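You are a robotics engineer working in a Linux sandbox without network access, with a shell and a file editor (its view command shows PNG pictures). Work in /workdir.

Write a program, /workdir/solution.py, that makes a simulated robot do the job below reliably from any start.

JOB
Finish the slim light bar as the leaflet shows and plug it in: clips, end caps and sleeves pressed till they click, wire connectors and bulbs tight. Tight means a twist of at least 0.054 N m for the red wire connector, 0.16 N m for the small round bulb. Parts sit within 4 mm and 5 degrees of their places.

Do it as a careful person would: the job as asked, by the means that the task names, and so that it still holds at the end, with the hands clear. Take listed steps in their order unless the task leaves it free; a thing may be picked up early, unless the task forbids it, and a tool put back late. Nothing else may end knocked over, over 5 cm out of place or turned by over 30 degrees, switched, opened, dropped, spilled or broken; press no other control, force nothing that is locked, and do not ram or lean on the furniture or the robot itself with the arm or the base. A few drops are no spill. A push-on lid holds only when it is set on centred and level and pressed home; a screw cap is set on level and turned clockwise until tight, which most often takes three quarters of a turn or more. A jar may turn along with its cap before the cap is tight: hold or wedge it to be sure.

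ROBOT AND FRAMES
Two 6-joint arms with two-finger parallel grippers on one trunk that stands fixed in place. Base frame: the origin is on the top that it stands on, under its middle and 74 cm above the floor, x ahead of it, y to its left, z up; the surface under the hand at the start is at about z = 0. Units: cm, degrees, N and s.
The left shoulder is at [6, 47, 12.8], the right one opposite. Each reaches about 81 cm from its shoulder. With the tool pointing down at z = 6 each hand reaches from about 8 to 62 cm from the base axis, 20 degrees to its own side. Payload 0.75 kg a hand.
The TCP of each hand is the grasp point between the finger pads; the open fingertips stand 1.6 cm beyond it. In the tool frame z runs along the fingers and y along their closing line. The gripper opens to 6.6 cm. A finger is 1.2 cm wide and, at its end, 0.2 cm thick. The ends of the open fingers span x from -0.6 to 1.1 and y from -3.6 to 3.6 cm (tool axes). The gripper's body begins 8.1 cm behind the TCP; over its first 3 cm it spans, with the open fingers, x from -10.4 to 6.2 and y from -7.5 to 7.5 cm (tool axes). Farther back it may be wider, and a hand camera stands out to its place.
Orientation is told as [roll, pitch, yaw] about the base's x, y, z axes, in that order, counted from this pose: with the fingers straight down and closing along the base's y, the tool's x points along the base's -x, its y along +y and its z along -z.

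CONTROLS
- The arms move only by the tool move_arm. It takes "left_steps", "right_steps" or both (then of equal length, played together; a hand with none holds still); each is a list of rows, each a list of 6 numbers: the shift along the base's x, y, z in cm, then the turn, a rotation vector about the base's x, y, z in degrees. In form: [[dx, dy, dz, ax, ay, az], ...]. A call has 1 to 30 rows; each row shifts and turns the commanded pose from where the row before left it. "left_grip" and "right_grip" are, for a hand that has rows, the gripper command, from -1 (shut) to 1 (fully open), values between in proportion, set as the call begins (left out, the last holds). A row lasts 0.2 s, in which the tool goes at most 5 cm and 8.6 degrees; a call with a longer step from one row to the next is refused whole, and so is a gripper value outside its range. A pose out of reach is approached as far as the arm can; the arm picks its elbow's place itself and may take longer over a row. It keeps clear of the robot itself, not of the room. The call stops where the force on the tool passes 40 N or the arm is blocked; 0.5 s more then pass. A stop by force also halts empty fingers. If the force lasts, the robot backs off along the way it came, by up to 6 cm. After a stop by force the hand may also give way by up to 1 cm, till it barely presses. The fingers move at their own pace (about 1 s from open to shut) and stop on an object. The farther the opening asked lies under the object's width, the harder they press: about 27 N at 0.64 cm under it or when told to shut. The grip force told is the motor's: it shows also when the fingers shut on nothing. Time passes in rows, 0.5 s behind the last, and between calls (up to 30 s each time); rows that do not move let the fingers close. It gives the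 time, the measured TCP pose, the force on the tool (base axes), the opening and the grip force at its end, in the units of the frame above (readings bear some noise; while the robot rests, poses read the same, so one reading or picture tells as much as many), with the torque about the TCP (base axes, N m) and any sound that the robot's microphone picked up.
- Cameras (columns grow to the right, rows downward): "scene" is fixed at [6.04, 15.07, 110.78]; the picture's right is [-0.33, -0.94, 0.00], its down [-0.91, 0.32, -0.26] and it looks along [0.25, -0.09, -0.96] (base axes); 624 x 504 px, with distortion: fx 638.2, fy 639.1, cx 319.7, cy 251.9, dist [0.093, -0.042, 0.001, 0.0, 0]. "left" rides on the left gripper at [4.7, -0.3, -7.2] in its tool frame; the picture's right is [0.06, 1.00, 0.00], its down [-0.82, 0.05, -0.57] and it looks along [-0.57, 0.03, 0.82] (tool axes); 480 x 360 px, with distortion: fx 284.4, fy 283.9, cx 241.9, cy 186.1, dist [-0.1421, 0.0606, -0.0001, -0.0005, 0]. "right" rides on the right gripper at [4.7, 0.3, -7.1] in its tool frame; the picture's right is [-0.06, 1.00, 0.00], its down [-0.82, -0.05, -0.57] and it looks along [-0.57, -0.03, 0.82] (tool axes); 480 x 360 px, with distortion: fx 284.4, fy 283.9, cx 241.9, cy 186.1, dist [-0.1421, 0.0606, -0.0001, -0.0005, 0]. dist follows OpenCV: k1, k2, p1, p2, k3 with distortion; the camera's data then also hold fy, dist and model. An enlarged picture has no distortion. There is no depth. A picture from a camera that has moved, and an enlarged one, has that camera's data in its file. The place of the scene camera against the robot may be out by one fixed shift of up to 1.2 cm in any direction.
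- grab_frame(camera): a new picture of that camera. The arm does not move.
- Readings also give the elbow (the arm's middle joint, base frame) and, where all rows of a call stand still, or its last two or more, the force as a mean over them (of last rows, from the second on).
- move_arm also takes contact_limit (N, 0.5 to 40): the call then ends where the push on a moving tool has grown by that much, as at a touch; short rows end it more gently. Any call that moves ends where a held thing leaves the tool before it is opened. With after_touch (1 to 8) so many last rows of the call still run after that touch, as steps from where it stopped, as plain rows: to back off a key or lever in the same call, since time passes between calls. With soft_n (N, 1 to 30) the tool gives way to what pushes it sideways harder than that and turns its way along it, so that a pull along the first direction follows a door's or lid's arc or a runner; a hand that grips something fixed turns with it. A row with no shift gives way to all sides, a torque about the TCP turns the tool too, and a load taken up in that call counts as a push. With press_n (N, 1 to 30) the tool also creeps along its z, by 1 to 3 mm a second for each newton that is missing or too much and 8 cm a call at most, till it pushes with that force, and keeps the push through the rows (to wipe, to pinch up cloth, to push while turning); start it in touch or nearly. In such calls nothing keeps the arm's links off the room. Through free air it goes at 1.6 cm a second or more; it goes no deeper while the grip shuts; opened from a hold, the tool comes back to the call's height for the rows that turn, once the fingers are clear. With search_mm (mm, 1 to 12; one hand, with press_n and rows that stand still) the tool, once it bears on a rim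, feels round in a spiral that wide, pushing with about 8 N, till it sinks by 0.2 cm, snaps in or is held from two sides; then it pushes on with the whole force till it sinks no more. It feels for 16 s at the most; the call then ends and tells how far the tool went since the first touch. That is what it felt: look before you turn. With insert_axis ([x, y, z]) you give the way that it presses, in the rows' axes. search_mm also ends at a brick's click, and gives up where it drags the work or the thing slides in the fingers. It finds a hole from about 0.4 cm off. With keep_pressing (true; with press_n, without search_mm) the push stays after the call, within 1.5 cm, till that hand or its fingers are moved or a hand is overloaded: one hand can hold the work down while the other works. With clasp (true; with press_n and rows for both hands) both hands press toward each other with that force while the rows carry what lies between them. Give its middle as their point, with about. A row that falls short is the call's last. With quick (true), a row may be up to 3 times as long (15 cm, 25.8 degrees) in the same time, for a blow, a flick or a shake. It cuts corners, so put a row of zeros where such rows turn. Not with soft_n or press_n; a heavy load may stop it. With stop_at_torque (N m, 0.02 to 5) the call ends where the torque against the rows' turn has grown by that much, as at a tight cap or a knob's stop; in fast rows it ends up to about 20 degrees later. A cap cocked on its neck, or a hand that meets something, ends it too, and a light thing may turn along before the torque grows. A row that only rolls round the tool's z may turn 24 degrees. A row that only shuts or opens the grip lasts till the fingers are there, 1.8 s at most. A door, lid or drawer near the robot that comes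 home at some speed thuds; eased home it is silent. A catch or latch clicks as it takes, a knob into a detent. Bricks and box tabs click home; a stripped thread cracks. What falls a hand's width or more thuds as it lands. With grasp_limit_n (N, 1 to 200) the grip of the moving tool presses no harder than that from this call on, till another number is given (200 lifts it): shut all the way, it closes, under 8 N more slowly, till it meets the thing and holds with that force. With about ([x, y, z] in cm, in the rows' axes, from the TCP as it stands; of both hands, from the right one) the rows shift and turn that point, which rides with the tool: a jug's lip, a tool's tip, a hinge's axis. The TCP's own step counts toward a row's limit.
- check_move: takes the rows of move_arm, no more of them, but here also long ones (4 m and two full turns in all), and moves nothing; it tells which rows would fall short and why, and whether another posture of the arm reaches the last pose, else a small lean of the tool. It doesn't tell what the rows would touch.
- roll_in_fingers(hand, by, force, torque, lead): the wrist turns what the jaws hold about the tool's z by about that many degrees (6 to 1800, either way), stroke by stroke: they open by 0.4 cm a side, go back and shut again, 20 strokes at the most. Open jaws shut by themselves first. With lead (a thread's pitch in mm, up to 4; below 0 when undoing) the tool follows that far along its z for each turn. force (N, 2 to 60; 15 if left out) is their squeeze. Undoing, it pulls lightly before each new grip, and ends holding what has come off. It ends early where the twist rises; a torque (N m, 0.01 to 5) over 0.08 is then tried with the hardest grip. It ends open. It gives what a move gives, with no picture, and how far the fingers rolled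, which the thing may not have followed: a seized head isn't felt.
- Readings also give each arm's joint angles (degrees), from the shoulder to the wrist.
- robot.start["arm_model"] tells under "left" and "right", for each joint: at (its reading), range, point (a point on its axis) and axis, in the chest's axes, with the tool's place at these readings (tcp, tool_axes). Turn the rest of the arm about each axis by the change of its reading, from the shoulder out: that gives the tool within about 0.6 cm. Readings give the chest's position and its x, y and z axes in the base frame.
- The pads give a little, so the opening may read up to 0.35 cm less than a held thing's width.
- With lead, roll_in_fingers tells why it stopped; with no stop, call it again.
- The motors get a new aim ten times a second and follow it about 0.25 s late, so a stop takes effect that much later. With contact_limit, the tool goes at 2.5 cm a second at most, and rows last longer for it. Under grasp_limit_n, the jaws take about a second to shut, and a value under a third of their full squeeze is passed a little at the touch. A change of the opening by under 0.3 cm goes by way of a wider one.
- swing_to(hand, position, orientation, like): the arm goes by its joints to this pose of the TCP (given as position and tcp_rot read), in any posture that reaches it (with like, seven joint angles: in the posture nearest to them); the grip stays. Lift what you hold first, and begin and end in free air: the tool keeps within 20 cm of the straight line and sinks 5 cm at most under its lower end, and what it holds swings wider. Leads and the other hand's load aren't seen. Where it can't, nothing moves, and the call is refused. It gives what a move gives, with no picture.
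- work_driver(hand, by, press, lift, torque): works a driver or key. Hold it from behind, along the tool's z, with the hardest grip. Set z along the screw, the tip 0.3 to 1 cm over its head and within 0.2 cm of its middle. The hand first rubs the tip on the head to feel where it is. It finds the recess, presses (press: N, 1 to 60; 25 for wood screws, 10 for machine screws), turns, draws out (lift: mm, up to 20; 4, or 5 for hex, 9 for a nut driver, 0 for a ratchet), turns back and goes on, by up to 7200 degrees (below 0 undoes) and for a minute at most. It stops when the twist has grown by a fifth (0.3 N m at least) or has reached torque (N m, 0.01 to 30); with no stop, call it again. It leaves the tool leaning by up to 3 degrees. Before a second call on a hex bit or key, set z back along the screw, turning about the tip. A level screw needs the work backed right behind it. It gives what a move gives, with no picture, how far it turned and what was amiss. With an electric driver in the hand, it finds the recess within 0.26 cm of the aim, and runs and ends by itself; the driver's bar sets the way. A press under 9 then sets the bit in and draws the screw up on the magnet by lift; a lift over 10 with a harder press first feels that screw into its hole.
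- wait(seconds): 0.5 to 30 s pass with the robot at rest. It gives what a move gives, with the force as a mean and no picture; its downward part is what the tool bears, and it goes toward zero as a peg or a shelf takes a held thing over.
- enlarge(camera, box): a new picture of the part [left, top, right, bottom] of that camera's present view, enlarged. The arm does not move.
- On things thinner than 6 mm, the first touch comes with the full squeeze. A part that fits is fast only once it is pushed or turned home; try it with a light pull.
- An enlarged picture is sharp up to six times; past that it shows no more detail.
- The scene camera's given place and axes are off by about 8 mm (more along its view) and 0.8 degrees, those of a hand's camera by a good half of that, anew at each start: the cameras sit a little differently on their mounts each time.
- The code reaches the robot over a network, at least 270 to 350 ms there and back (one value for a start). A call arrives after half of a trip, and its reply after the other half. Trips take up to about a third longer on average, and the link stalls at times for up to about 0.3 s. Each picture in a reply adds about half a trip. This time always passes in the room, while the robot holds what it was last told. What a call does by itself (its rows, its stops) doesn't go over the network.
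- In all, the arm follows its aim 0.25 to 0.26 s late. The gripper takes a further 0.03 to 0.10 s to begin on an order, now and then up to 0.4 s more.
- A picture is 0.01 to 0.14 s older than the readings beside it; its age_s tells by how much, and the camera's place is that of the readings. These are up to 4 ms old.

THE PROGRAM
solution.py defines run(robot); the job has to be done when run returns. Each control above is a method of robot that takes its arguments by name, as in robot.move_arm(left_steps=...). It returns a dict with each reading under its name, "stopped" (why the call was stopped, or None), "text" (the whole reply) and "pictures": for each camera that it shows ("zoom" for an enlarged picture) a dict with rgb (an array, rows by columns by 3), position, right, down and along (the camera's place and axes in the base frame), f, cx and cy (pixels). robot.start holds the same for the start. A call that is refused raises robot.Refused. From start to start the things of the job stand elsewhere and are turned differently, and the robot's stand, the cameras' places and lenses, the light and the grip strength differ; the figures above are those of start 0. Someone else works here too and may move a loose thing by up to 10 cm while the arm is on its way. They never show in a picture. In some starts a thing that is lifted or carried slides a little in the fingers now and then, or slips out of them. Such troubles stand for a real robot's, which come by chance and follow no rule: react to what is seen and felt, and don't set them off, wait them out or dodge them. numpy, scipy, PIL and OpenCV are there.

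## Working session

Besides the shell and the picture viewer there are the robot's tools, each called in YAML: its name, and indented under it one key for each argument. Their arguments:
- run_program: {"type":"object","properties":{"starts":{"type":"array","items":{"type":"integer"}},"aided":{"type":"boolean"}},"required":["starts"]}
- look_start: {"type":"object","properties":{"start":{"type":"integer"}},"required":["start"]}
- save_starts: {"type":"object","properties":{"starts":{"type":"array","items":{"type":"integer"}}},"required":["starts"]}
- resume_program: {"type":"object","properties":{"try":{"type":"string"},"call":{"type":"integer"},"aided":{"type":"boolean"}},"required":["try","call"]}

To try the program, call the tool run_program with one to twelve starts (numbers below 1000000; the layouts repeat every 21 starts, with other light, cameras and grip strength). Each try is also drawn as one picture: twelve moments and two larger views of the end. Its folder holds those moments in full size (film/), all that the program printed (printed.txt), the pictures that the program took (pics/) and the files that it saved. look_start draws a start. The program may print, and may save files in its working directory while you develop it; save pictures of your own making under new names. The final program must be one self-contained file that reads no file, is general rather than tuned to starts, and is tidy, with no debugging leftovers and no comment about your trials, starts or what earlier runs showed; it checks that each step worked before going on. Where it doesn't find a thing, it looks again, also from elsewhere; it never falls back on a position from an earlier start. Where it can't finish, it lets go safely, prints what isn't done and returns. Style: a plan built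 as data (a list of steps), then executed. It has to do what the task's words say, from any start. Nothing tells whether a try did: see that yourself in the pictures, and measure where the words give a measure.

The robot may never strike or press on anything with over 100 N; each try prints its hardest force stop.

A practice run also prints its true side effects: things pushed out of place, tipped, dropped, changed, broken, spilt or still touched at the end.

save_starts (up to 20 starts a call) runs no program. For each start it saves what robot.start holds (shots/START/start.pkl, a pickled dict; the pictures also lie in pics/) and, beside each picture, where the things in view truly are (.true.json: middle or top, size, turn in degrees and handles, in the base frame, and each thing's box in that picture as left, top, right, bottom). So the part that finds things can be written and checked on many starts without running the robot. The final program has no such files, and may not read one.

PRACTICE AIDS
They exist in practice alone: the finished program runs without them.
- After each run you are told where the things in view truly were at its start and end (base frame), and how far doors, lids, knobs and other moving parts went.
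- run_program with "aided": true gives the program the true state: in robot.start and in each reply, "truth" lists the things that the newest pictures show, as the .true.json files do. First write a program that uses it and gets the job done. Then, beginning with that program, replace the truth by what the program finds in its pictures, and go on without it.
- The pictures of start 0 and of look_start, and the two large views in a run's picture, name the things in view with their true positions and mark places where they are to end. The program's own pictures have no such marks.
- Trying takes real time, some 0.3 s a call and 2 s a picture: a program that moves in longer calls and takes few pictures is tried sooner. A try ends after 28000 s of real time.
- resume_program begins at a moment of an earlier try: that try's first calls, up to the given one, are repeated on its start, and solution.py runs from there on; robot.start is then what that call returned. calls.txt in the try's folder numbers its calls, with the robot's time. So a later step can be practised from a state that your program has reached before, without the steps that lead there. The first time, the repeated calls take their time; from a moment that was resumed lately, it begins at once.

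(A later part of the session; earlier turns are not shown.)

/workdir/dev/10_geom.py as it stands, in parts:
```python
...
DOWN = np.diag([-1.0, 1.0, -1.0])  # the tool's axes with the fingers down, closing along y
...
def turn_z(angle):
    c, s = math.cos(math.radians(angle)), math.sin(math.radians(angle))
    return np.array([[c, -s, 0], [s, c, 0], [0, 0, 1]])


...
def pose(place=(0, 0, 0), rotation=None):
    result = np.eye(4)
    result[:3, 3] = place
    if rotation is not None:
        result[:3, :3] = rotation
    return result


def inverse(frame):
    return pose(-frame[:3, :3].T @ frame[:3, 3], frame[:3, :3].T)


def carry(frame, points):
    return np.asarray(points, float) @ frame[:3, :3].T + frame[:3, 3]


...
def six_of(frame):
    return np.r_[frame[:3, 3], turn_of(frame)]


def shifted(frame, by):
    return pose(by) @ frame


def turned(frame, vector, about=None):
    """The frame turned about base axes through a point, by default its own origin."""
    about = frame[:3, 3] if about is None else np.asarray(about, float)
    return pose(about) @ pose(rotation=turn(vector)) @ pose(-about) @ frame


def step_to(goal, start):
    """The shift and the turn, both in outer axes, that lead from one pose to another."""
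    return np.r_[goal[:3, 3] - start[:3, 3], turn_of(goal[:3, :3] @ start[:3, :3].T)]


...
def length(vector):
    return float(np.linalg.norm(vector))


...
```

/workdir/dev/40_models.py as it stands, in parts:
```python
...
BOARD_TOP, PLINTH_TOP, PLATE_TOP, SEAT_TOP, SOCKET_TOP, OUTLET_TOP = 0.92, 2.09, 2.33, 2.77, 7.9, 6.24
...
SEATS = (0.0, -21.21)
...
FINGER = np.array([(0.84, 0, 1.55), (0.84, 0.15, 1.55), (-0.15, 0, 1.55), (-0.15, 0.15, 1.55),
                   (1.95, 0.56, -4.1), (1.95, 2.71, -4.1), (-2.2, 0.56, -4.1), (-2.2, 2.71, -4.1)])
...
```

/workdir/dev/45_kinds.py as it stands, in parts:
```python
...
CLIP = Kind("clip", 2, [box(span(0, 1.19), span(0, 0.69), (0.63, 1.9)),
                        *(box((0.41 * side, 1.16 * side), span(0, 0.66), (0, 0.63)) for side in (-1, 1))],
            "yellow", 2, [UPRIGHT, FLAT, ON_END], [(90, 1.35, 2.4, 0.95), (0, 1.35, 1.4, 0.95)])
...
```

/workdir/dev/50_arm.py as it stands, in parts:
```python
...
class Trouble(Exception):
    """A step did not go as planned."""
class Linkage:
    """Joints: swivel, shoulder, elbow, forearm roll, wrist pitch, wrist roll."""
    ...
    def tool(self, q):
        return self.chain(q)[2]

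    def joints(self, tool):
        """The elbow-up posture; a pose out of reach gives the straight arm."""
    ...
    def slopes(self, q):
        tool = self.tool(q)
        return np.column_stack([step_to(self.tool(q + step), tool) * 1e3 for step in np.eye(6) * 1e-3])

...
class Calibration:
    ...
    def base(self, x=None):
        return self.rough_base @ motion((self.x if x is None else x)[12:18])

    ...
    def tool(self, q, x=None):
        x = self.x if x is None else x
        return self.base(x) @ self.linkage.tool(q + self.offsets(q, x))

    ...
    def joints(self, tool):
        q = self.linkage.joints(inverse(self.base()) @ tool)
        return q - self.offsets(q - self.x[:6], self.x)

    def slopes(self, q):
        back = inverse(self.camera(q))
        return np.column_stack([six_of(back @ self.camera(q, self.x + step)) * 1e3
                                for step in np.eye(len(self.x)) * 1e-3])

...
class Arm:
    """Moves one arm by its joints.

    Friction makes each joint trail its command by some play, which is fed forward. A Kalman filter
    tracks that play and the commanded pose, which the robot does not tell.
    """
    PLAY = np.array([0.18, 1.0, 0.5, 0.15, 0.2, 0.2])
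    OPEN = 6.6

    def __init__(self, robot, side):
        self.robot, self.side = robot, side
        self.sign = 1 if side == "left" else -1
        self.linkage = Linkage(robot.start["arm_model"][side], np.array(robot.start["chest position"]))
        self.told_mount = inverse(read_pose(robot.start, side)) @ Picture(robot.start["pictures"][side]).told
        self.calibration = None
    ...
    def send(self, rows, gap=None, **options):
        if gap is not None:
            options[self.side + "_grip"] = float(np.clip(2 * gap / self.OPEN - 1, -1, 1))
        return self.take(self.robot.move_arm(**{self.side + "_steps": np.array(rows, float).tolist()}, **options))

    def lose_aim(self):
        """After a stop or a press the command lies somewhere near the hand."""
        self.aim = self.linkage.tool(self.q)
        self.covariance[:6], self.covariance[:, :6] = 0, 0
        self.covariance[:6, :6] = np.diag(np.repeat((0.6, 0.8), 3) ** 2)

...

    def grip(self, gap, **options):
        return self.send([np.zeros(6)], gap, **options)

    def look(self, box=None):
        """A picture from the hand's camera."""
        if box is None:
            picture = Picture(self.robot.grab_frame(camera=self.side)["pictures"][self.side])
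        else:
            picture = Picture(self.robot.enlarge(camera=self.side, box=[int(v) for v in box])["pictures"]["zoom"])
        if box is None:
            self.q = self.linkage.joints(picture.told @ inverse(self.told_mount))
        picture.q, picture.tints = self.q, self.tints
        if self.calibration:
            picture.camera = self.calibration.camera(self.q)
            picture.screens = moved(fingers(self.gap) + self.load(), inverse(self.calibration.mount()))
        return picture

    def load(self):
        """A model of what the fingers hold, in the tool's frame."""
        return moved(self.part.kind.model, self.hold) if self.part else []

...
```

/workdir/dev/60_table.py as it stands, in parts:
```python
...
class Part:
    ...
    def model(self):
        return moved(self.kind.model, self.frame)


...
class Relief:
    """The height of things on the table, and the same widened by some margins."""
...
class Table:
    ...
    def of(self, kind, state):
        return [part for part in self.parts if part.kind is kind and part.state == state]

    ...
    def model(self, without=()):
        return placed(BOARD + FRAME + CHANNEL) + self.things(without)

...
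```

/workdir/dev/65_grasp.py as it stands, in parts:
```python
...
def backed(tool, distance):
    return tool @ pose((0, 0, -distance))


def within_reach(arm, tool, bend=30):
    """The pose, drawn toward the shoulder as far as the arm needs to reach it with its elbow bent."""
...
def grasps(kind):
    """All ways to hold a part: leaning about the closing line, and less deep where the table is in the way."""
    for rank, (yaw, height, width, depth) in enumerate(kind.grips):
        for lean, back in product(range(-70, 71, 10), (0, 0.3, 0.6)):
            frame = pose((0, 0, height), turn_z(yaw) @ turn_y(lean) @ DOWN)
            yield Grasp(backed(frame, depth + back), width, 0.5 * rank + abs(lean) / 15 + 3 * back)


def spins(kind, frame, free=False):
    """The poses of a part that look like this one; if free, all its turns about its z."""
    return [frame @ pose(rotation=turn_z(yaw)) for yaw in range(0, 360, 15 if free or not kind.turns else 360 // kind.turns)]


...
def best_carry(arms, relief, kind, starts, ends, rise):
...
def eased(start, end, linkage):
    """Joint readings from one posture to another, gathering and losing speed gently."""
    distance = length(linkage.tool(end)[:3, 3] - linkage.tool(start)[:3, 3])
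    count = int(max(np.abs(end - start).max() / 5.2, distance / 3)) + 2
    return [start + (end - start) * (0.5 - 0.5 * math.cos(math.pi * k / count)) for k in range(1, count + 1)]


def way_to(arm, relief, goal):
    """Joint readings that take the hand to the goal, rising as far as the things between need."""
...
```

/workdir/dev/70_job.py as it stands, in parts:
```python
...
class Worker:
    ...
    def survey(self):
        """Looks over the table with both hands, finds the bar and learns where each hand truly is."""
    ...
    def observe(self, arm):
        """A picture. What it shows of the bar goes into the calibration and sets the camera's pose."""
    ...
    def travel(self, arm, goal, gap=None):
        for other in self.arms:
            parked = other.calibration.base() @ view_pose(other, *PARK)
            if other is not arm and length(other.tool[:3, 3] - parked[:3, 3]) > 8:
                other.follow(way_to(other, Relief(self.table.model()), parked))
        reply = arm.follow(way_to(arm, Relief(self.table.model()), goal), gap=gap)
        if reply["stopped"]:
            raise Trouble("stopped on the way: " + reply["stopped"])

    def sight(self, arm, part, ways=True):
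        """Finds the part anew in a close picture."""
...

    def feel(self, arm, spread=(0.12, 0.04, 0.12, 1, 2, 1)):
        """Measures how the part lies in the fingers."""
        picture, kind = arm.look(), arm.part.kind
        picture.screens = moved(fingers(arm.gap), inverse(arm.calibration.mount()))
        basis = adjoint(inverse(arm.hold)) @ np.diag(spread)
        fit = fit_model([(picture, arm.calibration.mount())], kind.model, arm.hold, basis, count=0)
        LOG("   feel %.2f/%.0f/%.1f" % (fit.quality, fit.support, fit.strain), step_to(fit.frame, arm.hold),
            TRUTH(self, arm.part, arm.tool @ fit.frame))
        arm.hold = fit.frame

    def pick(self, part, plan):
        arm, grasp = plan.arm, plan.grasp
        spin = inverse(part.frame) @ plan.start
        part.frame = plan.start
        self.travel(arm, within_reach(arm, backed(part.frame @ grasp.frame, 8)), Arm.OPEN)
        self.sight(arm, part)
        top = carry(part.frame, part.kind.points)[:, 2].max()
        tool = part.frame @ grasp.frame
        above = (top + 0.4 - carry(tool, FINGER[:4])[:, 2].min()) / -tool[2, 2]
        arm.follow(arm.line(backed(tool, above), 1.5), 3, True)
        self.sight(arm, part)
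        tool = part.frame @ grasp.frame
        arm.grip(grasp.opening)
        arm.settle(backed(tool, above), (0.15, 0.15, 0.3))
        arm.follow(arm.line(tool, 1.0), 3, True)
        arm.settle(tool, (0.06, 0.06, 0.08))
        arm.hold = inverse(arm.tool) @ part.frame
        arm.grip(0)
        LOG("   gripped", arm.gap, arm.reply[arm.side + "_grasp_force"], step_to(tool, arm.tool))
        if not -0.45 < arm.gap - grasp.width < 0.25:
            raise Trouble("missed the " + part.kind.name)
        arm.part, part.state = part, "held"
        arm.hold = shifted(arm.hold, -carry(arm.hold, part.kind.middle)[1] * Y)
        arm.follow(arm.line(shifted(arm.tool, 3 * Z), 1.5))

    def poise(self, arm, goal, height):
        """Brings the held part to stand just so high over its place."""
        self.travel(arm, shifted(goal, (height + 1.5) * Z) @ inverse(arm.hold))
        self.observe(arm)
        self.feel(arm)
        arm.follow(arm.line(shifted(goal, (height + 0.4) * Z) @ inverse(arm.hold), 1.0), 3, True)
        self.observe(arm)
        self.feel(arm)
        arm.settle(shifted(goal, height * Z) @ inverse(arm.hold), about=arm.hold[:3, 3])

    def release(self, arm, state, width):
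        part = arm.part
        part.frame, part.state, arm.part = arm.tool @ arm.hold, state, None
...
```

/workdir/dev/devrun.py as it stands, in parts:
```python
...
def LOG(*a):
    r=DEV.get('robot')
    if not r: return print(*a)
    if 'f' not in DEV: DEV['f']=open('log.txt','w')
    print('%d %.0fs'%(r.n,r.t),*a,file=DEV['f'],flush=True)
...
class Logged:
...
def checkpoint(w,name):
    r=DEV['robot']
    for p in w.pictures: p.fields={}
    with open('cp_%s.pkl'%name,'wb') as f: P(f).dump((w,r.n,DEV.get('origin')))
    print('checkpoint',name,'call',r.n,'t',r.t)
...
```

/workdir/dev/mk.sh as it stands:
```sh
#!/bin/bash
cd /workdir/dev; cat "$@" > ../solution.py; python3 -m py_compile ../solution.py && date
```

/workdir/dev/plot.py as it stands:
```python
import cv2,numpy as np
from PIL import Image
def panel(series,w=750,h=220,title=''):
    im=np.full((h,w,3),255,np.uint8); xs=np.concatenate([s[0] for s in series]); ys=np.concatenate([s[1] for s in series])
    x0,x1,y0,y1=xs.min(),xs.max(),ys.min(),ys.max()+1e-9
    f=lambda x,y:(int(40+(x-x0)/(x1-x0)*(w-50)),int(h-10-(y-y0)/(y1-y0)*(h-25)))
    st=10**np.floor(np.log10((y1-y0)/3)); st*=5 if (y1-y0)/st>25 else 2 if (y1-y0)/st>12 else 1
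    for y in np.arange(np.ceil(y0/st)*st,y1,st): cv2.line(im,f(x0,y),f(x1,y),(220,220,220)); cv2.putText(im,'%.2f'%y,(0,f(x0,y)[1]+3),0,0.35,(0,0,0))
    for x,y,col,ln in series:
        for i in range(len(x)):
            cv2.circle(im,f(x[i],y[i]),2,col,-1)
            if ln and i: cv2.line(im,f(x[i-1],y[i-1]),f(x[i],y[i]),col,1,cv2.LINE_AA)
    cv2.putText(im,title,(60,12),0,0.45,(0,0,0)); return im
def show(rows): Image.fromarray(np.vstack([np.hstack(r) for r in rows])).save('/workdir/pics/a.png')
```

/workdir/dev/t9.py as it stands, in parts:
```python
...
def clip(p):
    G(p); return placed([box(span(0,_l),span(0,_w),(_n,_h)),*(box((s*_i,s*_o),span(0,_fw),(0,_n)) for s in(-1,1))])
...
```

View /workdir/pics/a.png

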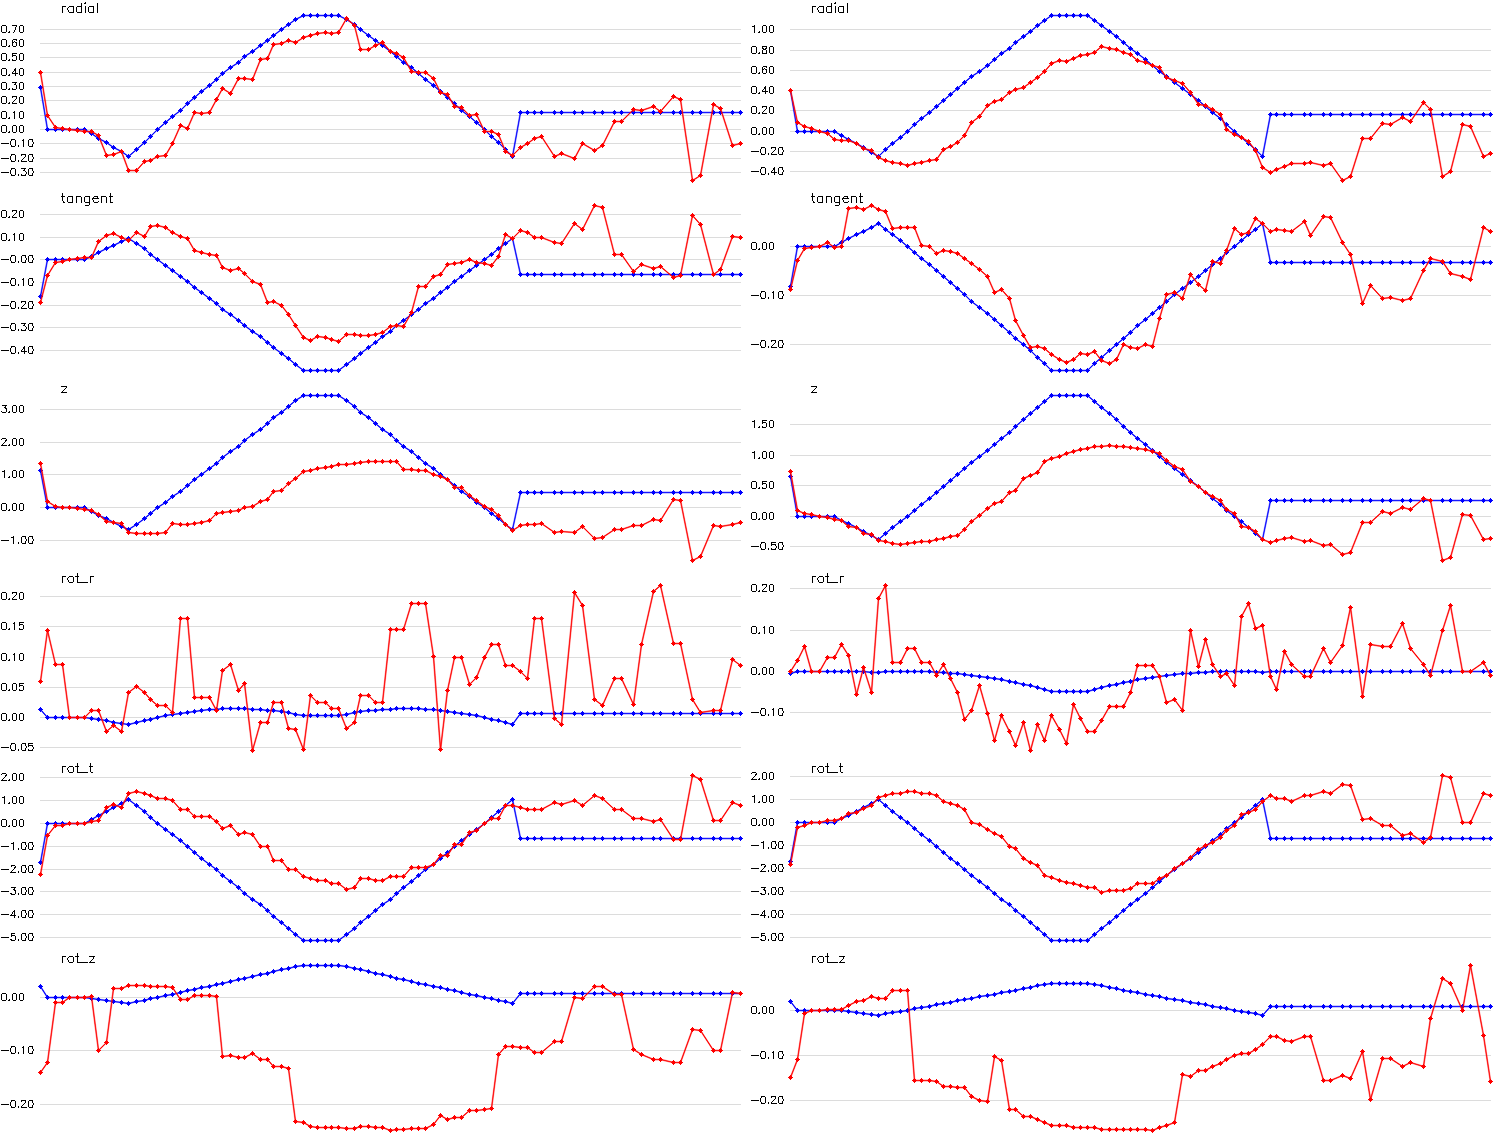

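```bash
cd /workdir/dev; cat > e8.py <<'E'
def run(robot):
    robot=Logged(robot); a=Arm(robot,'left'); L=a.linkage; rec=[]
    aim=L.tool(a.q)
    def cmd(qs,tag=''):
        nonlocal aim
        rows=[]
        for q in qs:
            t=L.tool(q); rows.append(step_to(t,aim)); aim=t
        t0=robot.t; r=a.send(rows); rec.append((tag,t0,robot.t,np.array(qs),a.q.copy(),a.force.copy(),r['left_joint angles'],r['left_ft_torque']))
    E=np.eye(6)
    c=L.joints(pose((36,5,8),turn_z(-60)@DOWN))
    cmd(eased(a.q,c,L),'go'); robot.wait(seconds=30); robot.wait(seconds=30); cmd([c],'rest')
    for j,d,n in ((4,0.05,20),(3,0.05,20),(0,0.03,20),(2,0.1,16),(1,0.15,16)):
        for k in range(n): c=c+d*E[j]; cmd([c],'j%d'%j)
        for k in range(n): c=c-d*E[j]; cmd([c],'j%d'%j)
        c=c+a.PLAY[j]*E[j]*0.9; cmd([c],'relax')
    pickle.dump(rec,open('rec.pkl','wb'))
E
./mk.sh [0-9]*.py devrun.py e8.py
```

```text
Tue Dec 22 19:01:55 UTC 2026
```

run_program:
  starts: [0]

```text
start 0: the program ran to its end; ended at 273 s after 193 calls; force stops 0; side effects: none; picture: runs/014_start0/film.png
truly, at the start (base frame, cm): brass cover middle [22.2, 0.8, 2.2], turned 91.0 degrees; yellow cord clip middle [18.5, 34.2, 1.0], turned 158.0 degrees; red wire connector middle [15.9, 13.4, 1.2], turned -175.0 degrees; black end cap middle [42.7, 33.4, 2.7], turned 101.0 degrees; yellow cord clip middle [30.3, 26.0, 1.9], turned -90.0 degrees; red wire connector middle [29.8, 23.0, 2.1], turned 94.0 degrees; brass sleeve middle [48.2, -7.4, 2.0], turned -109.0 degrees; small round bulb middle [43.3, 40.5, 4.0], turned -109.0 degrees; brass sleeve middle [45.8, -15.2, 2.0], turned -90.0 degrees; small round bulb middle [48.0, 23.2, 4.9], turned -160.0 degrees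; brass sleeve middle [45.8, -23.5, 2.0], turned -90.0 degrees; small round bulb middle [46.7, 14.3, 4.9], turned 106.0 degrees; brass sleeve middle [45.8, -31.8, 2.0], turned -90.0 degrees; small round bulb middle [49.2, 5.2, 4.9], turned -11.0 degrees; light bar plug middle [23.6, -32.9, 1.7], turned 180.0 degrees; light bar kit board middle [36.3, -3.5, 1.2], turned -90.0 degrees
truly, at the end (base frame, cm): brass cover middle [22.2, 0.8, 2.2], turned 91.0 degrees; red wire connector middle [15.9, 13.4, 1.2], turned -175.0 degrees; black end cap middle [42.7, 33.4, 2.7], turned 101.0 degrees; yellow cord clip middle [30.3, 26.0, 1.9], turned -90.0 degrees; red wire connector middle [29.8, 23.0, 2.1], turned 94.0 degrees; brass sleeve middle [48.2, -7.4, 2.0], turned -109.0 degrees; small round bulb middle [43.3, 40.5, 4.0], turned -109.0 degrees; brass sleeve middle [45.8, -15.2, 2.0], turned -90.0 degrees; small round bulb middle [48.0, 23.2, 4.9], turned -160.0 degrees; brass sleeve middle [45.8, -23.5, 2.0], turned -90.0 degrees; small round bulb middle [46.7, 14.3, 4.9], turned 106.0 degrees; brass sleeve middle [45.8, -31.8, 2.0], turned -90.0 degrees; small round bulb middle [49.2, 5.2, 4.9], turned -11.0 degrees; light bar plug middle [23.6, -32.9, 1.7], turned 180.0 degrees; light bar kit board middle [36.3, -3.5, 1.2], turned -90.0 degrees; slim light bar middle [35.8, -5.9, 4.4], turned -90.0 degrees
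```

```bash
cd /workdir/dev; python3 - <<'E'
exec(open('dv.py').read())
from plot import *
R=pickle.load(open('../runs/014_start0/rec.pkl','rb'))[1:]
st=pickle.load(open('../shots/0/start.pkl','rb')); K=Linkage(st['arm_model']['left'],np.array(st['chest position']))
t=np.array([r[2] for r in R]); c=np.array([r[3][-1] for r in R]); q=np.array([r[4] for r in R]); ja=np.array([r[6] for r in R])[:,[0,1,3,4,5,6]]*(-1,1,1,-1,1,-1)
tau=np.array([K.slopes(r[4]).T@np.r_[r[5]*0.01*180/np.pi,r[7]] for r in R])
show([[panel([(t,c[:,j]-c[0,j],(0,0,255),1),(t,q[:,j]-q[0,j],(255,170,170),1),(t,ja[:,j]-ja[0,j],(255,0,0),1)],title='j%d'%j,w=1000,h=220),panel([((c-c[0]-ja+ja[0])[:,j],tau[:,j],(0,0,0),0)],w=400,h=220,title='slope %.3f Nm/deg'%np.polyfit((c-ja)[:,j],tau[:,j],1)[0])] for j in range(5)])
E
```

```text
(no output)
```

View /workdir/pics/a.png

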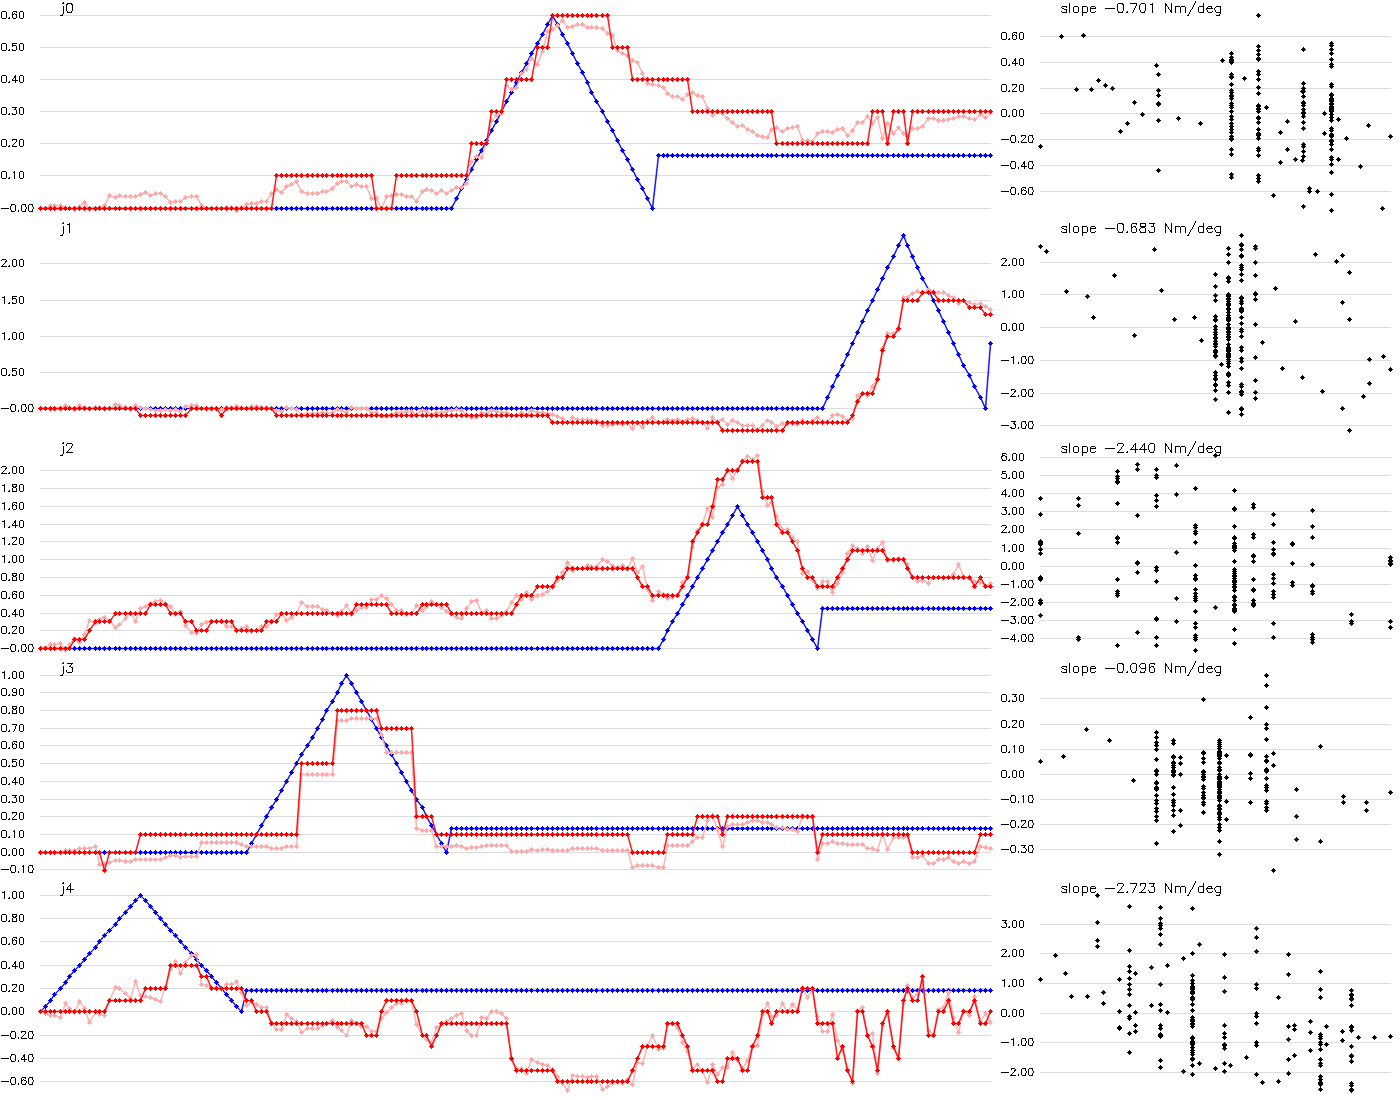

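```bash
cd /workdir/dev; cat > e8.py <<'E'
def run(robot):
    robot=Logged(robot); a=Arm(robot,'left'); L=a.linkage; rec=[]
    aim=L.tool(a.q); E=np.eye(6)
    def cmd(qs,tag=''):
        nonlocal aim
        rows=[]
        qs=list(qs)[:-1]+[qs[-1]+E[5]*d for d in (0.6,-0.6,0.6,-0.6,0)]
        for q in qs:
            t=L.tool(q); rows.append(step_to(t,aim)); aim=t
        t0=robot.t; r=a.send(rows); rec.append((tag,t0,robot.t,np.array(qs),a.q.copy(),a.force.copy(),r['left_joint angles'],r['left_ft_torque']))
    c=L.joints(pose((36,5,8),turn_z(-60)@DOWN))
    cmd(eased(a.q,c,L),'go'); robot.wait(seconds=30); robot.wait(seconds=30); cmd([c],'rest')
    for j,d,n in ((4,0.08,12),(3,0.08,12),(0,0.05,12),(2,0.12,12),(1,0.2,14)):
        for k in range(n): c=c+d*E[j]; cmd([c],'j%d'%j)
        for k in range(n): c=c-d*E[j]; cmd([c],'j%d'%j)
        c=c+a.PLAY[j]*E[j]*0.9; cmd([c],'relax')
    pickle.dump(rec,open('rec.pkl','wb'))
E
./mk.sh [0-9]*.py devrun.py e8.py
cat > p8.py <<'E'
exec(open('dv.py').read())
from plot import *
R=pickle.load(open(f'../runs/{sys.argv[1]}/rec.pkl','rb'))[1:]
st=pickle.load(open('../shots/0/start.pkl','rb')); K=Linkage(st['arm_model']['left'],np.array(st['chest position']))
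t=np.array([r[2] for r in R]); c=np.array([r[3][-1] for r in R]); q=np.array([r[4] for r in R]); ja=np.array([r[6] for r in R])[:,[0,1,3,4,5,6]]*(-1,1,1,-1,1,-1)
tau=np.array([K.slopes(r[4])[:3].T@r[5]*0.01*180/np.pi for r in R])
show([[panel([(t,c[:,j]-c[0,j],(0,0,255),1),(t,q[:,j]-q[0,j],(255,170,170),1),(t,ja[:,j]-ja[0,j],(255,0,0),1)],title='j%d'%j,w=1000,h=180),panel([((c-c[0]-ja+ja[0])[:,j],tau[:,j],(0,0,0),0)],w=400,h=180,title='slope %.3f Nm/deg'%np.polyfit((c-ja)[:,j],tau[:,j],1)[0])] for j in range(6)])
E
```

```text
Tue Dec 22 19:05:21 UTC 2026
```

run_program:
  starts: [0]

```text
start 0: the program ran to its end; ended at 313 s after 133 calls; force stops 0; side effects: none; picture: runs/015_start0/film.png
truly, at the start (base frame, cm): brass cover middle [22.2, 0.8, 2.2], turned 91.0 degrees; yellow cord clip middle [18.5, 34.2, 1.0], turned 158.0 degrees; red wire connector middle [15.9, 13.4, 1.2], turned -175.0 degrees; black end cap middle [42.7, 33.4, 2.7], turned 101.0 degrees; yellow cord clip middle [30.3, 26.0, 1.9], turned -90.0 degrees; red wire connector middle [29.8, 23.0, 2.1], turned 94.0 degrees; brass sleeve middle [48.2, -7.4, 2.0], turned -109.0 degrees; small round bulb middle [43.3, 40.5, 4.0], turned -109.0 degrees; brass sleeve middle [45.8, -15.2, 2.0], turned -90.0 degrees; small round bulb middle [48.0, 23.2, 4.9], turned -160.0 degrees; brass sleeve middle [45.8, -23.5, 2.0], turned -90.0 degrees; small round bulb middle [46.7, 14.3, 4.9], turned 106.0 degrees; brass sleeve middle [45.8, -31.8, 2.0], turned -90.0 degrees; small round bulb middle [49.2, 5.2, 4.9], turned -11.0 degrees; light bar plug middle [23.6, -32.9, 1.7], turned 180.0 degrees; light bar kit board middle [36.3, -3.5, 1.2], turned -90.0 degrees
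truly, at the end (base frame, cm): brass cover middle [22.2, 0.8, 2.2], turned 91.0 degrees; red wire connector middle [15.9, 13.4, 1.2], turned -175.0 degrees; black end cap middle [42.7, 33.4, 2.7], turned 101.0 degrees; yellow cord clip middle [30.3, 26.0, 1.9], turned -90.0 degrees; red wire connector middle [29.8, 23.0, 2.1], turned 94.0 degrees; brass sleeve middle [48.2, -7.4, 2.0], turned -109.0 degrees; small round bulb middle [43.3, 40.5, 4.0], turned -109.0 degrees; brass sleeve middle [45.8, -15.2, 2.0], turned -90.0 degrees; small round bulb middle [48.0, 23.2, 4.9], turned -160.0 degrees; brass sleeve middle [45.8, -23.5, 2.0], turned -90.0 degrees; small round bulb middle [46.7, 14.3, 4.9], turned 106.0 degrees; brass sleeve middle [45.8, -31.8, 2.0], turned -90.0 degrees; small round bulb middle [49.2, 5.2, 4.9], turned -11.0 degrees; light bar plug middle [23.6, -32.9, 1.7], turned 180.0 degrees; light bar kit board middle [36.3, -3.5, 1.2], turned -90.0 degrees; slim light bar middle [35.8, -5.9, 4.4], turned -90.0 degrees
```

```bash
cd /workdir/dev; python3 p8.py 015_start0
```

```text
(no output)
```

View /workdir/pics/a.png

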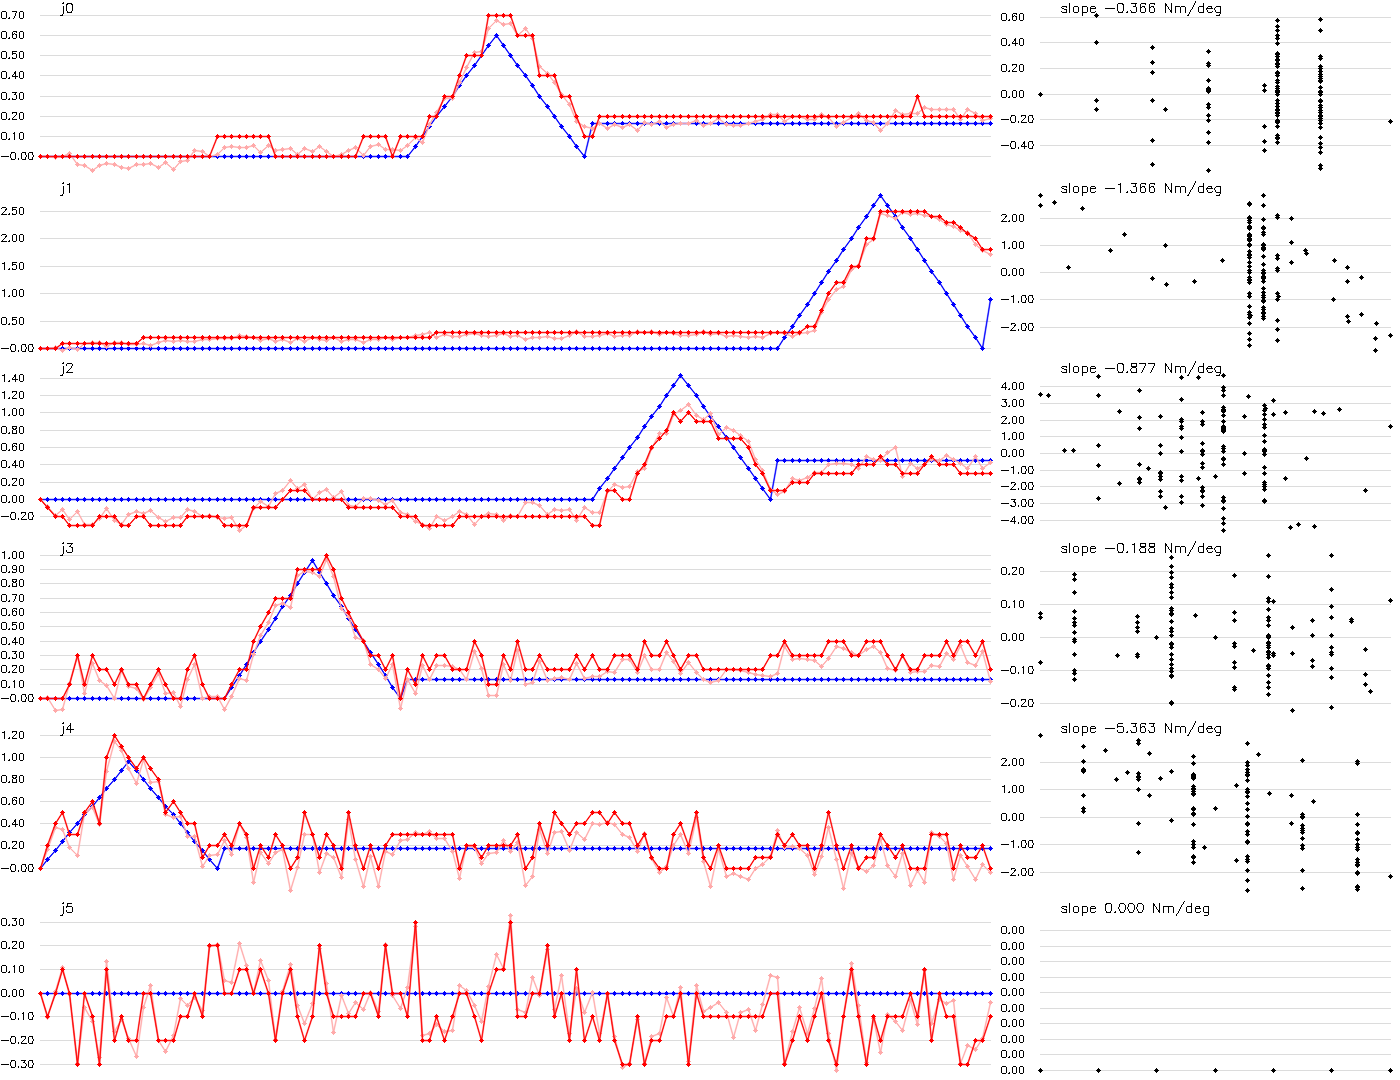

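```bash
cd /workdir/dev; python3 - <<'E'
s=open('50_arm.py').read()
a=s.index("    def lose_aim"); b=s.index("    def grip(self")
s=s[:a]+'''    def lose_aim(self, turn_too=True):
        """After a stop or a press the command lies somewhere near the hand."""
        near, count = self.linkage.tool(self.q), 6 if turn_too else 3
        self.aim = near if turn_too else pose(near[:3, 3], self.aim[:3, :3])
        self.covariance[:count], self.covariance[:, :count] = 0, 0
        self.covariance[:count, :count] = np.eye(count)
        self.learn_play(np.zeros(6), 0)

    def learn_play(self, way, travel):
        """Takes in where the joints came to rest; way is the side that each came from, or 0."""
        drift = np.r_[np.full(6, 0.01), self.PLAY * min(0.02 + 0.002 * travel, 0.08)]
        self.covariance += np.diag(drift ** 2)
        to_joints = np.linalg.inv(self.linkage.slopes(self.q))
        miss = way * self.play - to_joints @ step_to(self.aim, self.linkage.tool(self.q))
        slopes = np.c_[to_joints, -np.diag(way)]
        noise = (np.diag((self.PLAY * np.where(np.abs(way) == 1, 0.1, 0.6)) ** 2)
                 + to_joints @ np.diag(np.repeat((0.04, 0.2), 3) ** 2) @ to_joints.T)
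        gain = self.covariance @ slopes.T @ np.linalg.inv(slopes @ self.covariance @ slopes.T + noise)
        change = gain @ miss
        self.covariance -= gain @ slopes @ self.covariance
        self.aim = turned(shifted(self.aim, change[:3]), change[3:6])
        self.play = np.clip(self.play + change[6:], 0.4 * self.PLAY, 1.8 * self.PLAY)

    def follow(self, path, rest=2, **options):
        """Goes through these joint readings, one to a row, after a row that takes up the play."""
        start, rows, run = self.q, [], np.zeros(6)
        for before, q in zip([start, *path], path):
            step = q - before
            run = np.where(step * run >= 0, run + step, step)
            way = np.clip(run / (0.1 * self.PLAY), -1, 1)
            for aim in [q] if rows else [start, q]:
                aim = self.linkage.tool(aim + way * self.play)
                row = step_to(aim, self.aim)
                count = math.ceil(max(length(row[:3]) / 4.9, length(row[3:]) / 8.5, 1))
                rows += [row / count] * count
                self.aim = aim
        rows += [np.zeros(6)] * rest
        for first in range(0, len(rows), 30):
            if self.send(rows[first:first + 30], **options)["stopped"]:
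                self.lose_aim()
                raise Trouble("the arm was stopped: " + self.reply["stopped"])
        self.learn_play(way, np.abs(self.q - start).max())
        LOG("   follow", step_to(self.calibration.tool(path[-1]), self.tool) if self.calibration else "", self.play[:3])

    def line(self, tool, step=1.5, start=None):
        """Joint readings along a straight line, from the present pose unless another is given."""
        start = self.tool if start is None else start
        way = step_to(tool, start)
        count = math.ceil(max(length(way[:3]) / step, length(way[3:]) / 8, 1))
        return [self.joints(turned(shifted(start, way[:3] * k / count), way[3:] * k / count))
                for k in range(1, count + 1)]

    def nudge(self, shift, spin=(0, 0, 0), **options):
        """Moves the command by a small step, told in the bar's axes."""
        row = (np.array([shift, spin], float) @ self.calibration.base()[:3, :3]).ravel()
        count = math.ceil(max(length(row[:3]) / 0.8, 1))
        self.aim = turned(shifted(self.aim, row[:3]), row[3:])
        if self.send([row / count] * count + [np.zeros(6)], **options)["stopped"]:
            self.lose_aim()
            raise Trouble("the arm was stopped: " + self.reply["stopped"])

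    def approach(self, tool, axis, within, about=(0, 0, 0), tries=5):
        """Comes down the axis to a pose, never back, steering till it is within so far to the side."""
        for attempt in range(tries):
            miss = carry(tool, about) - carry(self.tool, about)
            ahead, spin = miss @ axis, step_to(tool, self.tool)[3:]
            aside = miss - ahead * axis
            LOG("      approach", aside, "%.2f" % ahead, spin)
            if ahead < 0.1 and length(aside) < within or ahead < -0.25:
                break
            spin = np.where(np.abs(spin) > (0.8, 0.8, 0.4), spin, 0)
            forward = ahead if length(aside) < within or attempt >= tries - 2 else 0.5 * ahead
            self.nudge(aside + max(forward - 0.05, 0) * axis, spin)

'''+s[b:]
s=s.replace('''        if box is None:
            self.q = self.linkage.joints(picture.told @ inverse(self.told_mount))
''','')
s=s.replace("PLAY = np.array([0.18, 1.0, 0.5, 0.15, 0.2, 0.2])","PLAY = np.array([0.15, 0.95, 0.45, 0.15, 0.15, 0.2])")
open('50_arm.py','w').write(s)

s=open('70_job.py').read()
s=s.replace('''        reply = arm.follow(way_to(arm, Relief(self.table.model()), goal), gap=gap)
        if reply["stopped"]:
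            raise Trouble("stopped on the way: " + reply["stopped"])
''','''        arm.follow(way_to(arm, Relief(self.table.model()), goal), gap=gap)
''')
a=s.index("    def pick(")
s=s[:a]+'''    def pick(self, part, plan):
        arm, grasp = plan.arm, plan.grasp
        part.frame = plan.start
        self.travel(arm, within_reach(arm, backed(part.frame @ grasp.frame, 8)), Arm.OPEN)
        self.sight(arm, part)
        top = carry(part.frame, part.kind.points)[:, 2].max()
        tool = part.frame @ grasp.frame
        above = (top + 0.9 - carry(tool, FINGER[:4])[:, 2].min()) / -tool[2, 2]
        arm.follow(arm.line(backed(tool, above)))
        self.sight(arm, part)
        tool = part.frame @ grasp.frame
        arm.grip(grasp.opening)
        arm.approach(backed(tool, above - 0.7), tool[:3, 2], 0.15)
        arm.approach(backed(tool, 0.1), tool[:3, 2], 0.08)
        arm.grip(0)
        arm.hold = inverse(arm.tool) @ part.frame
        LOG("   gripped", arm.gap, arm.reply[arm.side + "_grasp_force"], step_to(tool, arm.tool))
        if not -0.45 < arm.gap - grasp.width < 0.25:
            raise Trouble("missed the " + part.kind.name)
        arm.part, part.state = part, "held"
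        arm.hold = shifted(arm.hold, -carry(arm.hold, part.kind.middle)[1] * Y)
        arm.follow(arm.line(shifted(arm.tool, 3 * Z)))

    def poise(self, arm, goal, height):
        """Brings the held part to stand just so high over its place."""
        self.travel(arm, shifted(goal, (height + 2.5) * Z) @ inverse(arm.hold))
        self.feel(arm, self.observe(arm))
        arm.follow(arm.line(shifted(goal, (height + 0.9) * Z) @ inverse(arm.hold), 0.8))
        self.feel(arm, self.observe(arm))
        arm.approach(shifted(goal, height * Z) @ inverse(arm.hold), -Z, 0.05, arm.hold[:3, 3])

    def release(self, arm, state, width):
        part = arm.part
        part.frame, part.state, arm.part = arm.tool @ arm.hold, state, None
        arm.grip(min(width + 0.9, Arm.OPEN))
        arm.follow(arm.line(backed(arm.tool, 4)))
'''
s=s.replace("def feel(self, arm, spread","def feel(self, arm, picture, spread").replace("picture, kind = arm.look(), arm.part.kind","kind = arm.part.kind")
open('70_job.py','w').write(s)
s=open('65_grasp.py').read()
s=s.replace("abs(lean) / 15","abs(lean) / 8")
open('65_grasp.py','w').write(s)
E
cat > e7.py <<'E'
def say(r):
    return ' | '.join(l for l in r['text'].split('\n') if not l.startswith(('left_','right_','chest','t:','left joints','right joints')))
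def run(robot):
    robot=Logged(robot); w=Worker(robot); w.survey(); checkpoint(w,'survey')
    part=w.table.of(CLIP,'loose')[0]; goal=pose((0,SEATS[0],PLATE_TOP))
    plan=best_carry(w.arms,Relief(w.table.model([part])),CLIP,spins(CLIP,part.frame),spins(CLIP,goal),2)
    LOG('plan',plan.cost,plan.arm.side,six_of(plan.grasp.frame))
    w.pick(part,plan); arm=plan.arm
    w.poise(arm,plan.end,0.65)
    checkpoint(w,'a')
    for k in range(6):
        m=step_to(plan.end,arm.tool@arm.hold); arm.nudge((m[0],m[1],-0.25)); LOG('down',step_to(arm.tool@arm.hold,plan.end),arm.force,say(arm.reply))
    for f in (10,20):
        r=arm.send([np.zeros(6)]*3,press_n=f,search_mm=3,insert_axis=[0,0,-1]); LOG('press',f,step_to(arm.tool@arm.hold,plan.end),arm.force,say(r))
    arm.lose_aim(False); w.release(arm,'fitted',2.4); w.sight(arm,part)
E
./mk.sh [0-9]*.py devrun.py e7.py
```

```text
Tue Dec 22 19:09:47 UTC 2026
```

run_program:
  starts: [0]
  aided: true

```text
start 0: the program crashed; ended at 144 s after 53 calls; force stops 2, the hardest at 40 N; side effects: none; picture: runs/016_start0/film.png
truly, at the start (base frame, cm): brass cover middle [22.2, 0.8, 2.2], turned 91.0 degrees; yellow cord clip middle [18.5, 34.2, 1.0], turned 158.0 degrees; red wire connector middle [15.9, 13.4, 1.2], turned -175.0 degrees; black end cap middle [42.7, 33.4, 2.7], turned 101.0 degrees; yellow cord clip middle [30.3, 26.0, 1.9], turned -90.0 degrees; red wire connector middle [29.8, 23.0, 2.1], turned 94.0 degrees; brass sleeve middle [48.2, -7.4, 2.0], turned -109.0 degrees; small round bulb middle [43.3, 40.5, 4.0], turned -109.0 degrees; brass sleeve middle [45.8, -15.2, 2.0], turned -90.0 degrees; small round bulb middle [48.0, 23.2, 4.9], turned -160.0 degrees;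 brass sleeve middle [45.8, -23.5, 2.0], turned -90.0 degrees; small round bulb middle [46.7, 14.3, 4.9], turned 106.0 degrees; brass sleeve middle [45.8, -31.8, 2.0], turned -90.0 degrees; small round bulb middle [49.2, 5.2, 4.9], turned -11.0 degrees; light bar plug middle [23.6, -32.9, 1.7], turned 180.0 degrees; light bar kit board middle [36.3, -3.5, 1.2], turned -90.0 degrees
truly, at the end (base frame, cm): brass cover middle [22.2, 0.8, 2.2], turned 91.0 degrees; red wire connector middle [15.9, 13.4, 1.2], turned -175.0 degrees; black end cap middle [42.7, 33.4, 2.7], turned 101.0 degrees; yellow cord clip middle [35.8, -1.5, 3.3], turned -90.0 degrees; black end cap middle [50.4, -37.6, 2.7], turned 65.0 degrees; brass sleeve middle [48.2, -7.4, 2.0], turned -109.0 degrees; small round bulb middle [43.3, 40.5, 4.0], turned -109.0 degrees; brass sleeve middle [45.8, -15.2, 2.0], turned -90.0 degrees; small round bulb middle [48.0, 23.2, 4.9], turned -160.0 degrees; brass sleeve middle [45.8, -23.5, 2.0], turned -90.0 degrees; small round bulb middle [46.7, 14.3, 4.9], turned 106.0 degrees; brass sleeve middle [45.8, -31.8, 2.0], turned -90.0 degrees; small round bulb middle [49.2, 5.2, 4.9], turned -11.0 degrees; light bar plug middle [23.6, -32.9, 1.7], turned 180.0 degrees; light bar kit board middle [36.3, -3.5, 1.2], turned -90.0 degrees; slim light bar middle [35.8, -5.9, 4.4], turned -90.0 degrees
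checkpoint survey call 27 t 64.1
checkpoint a call 42 t 117.9
Traceback (most recent call last):
  File "solution.py", line 1410, in run
    arm.lose_aim(False); w.release(arm,'fitted',2.4); w.sight(arm,part)
                                                      ~~~~~~~^^^^^^^^^^
  File "solution.py", line 1291, in sight
    raise Trouble("lost sight of the " + part.kind.name)
<run_path>.Trouble: lost sight of the clip
```

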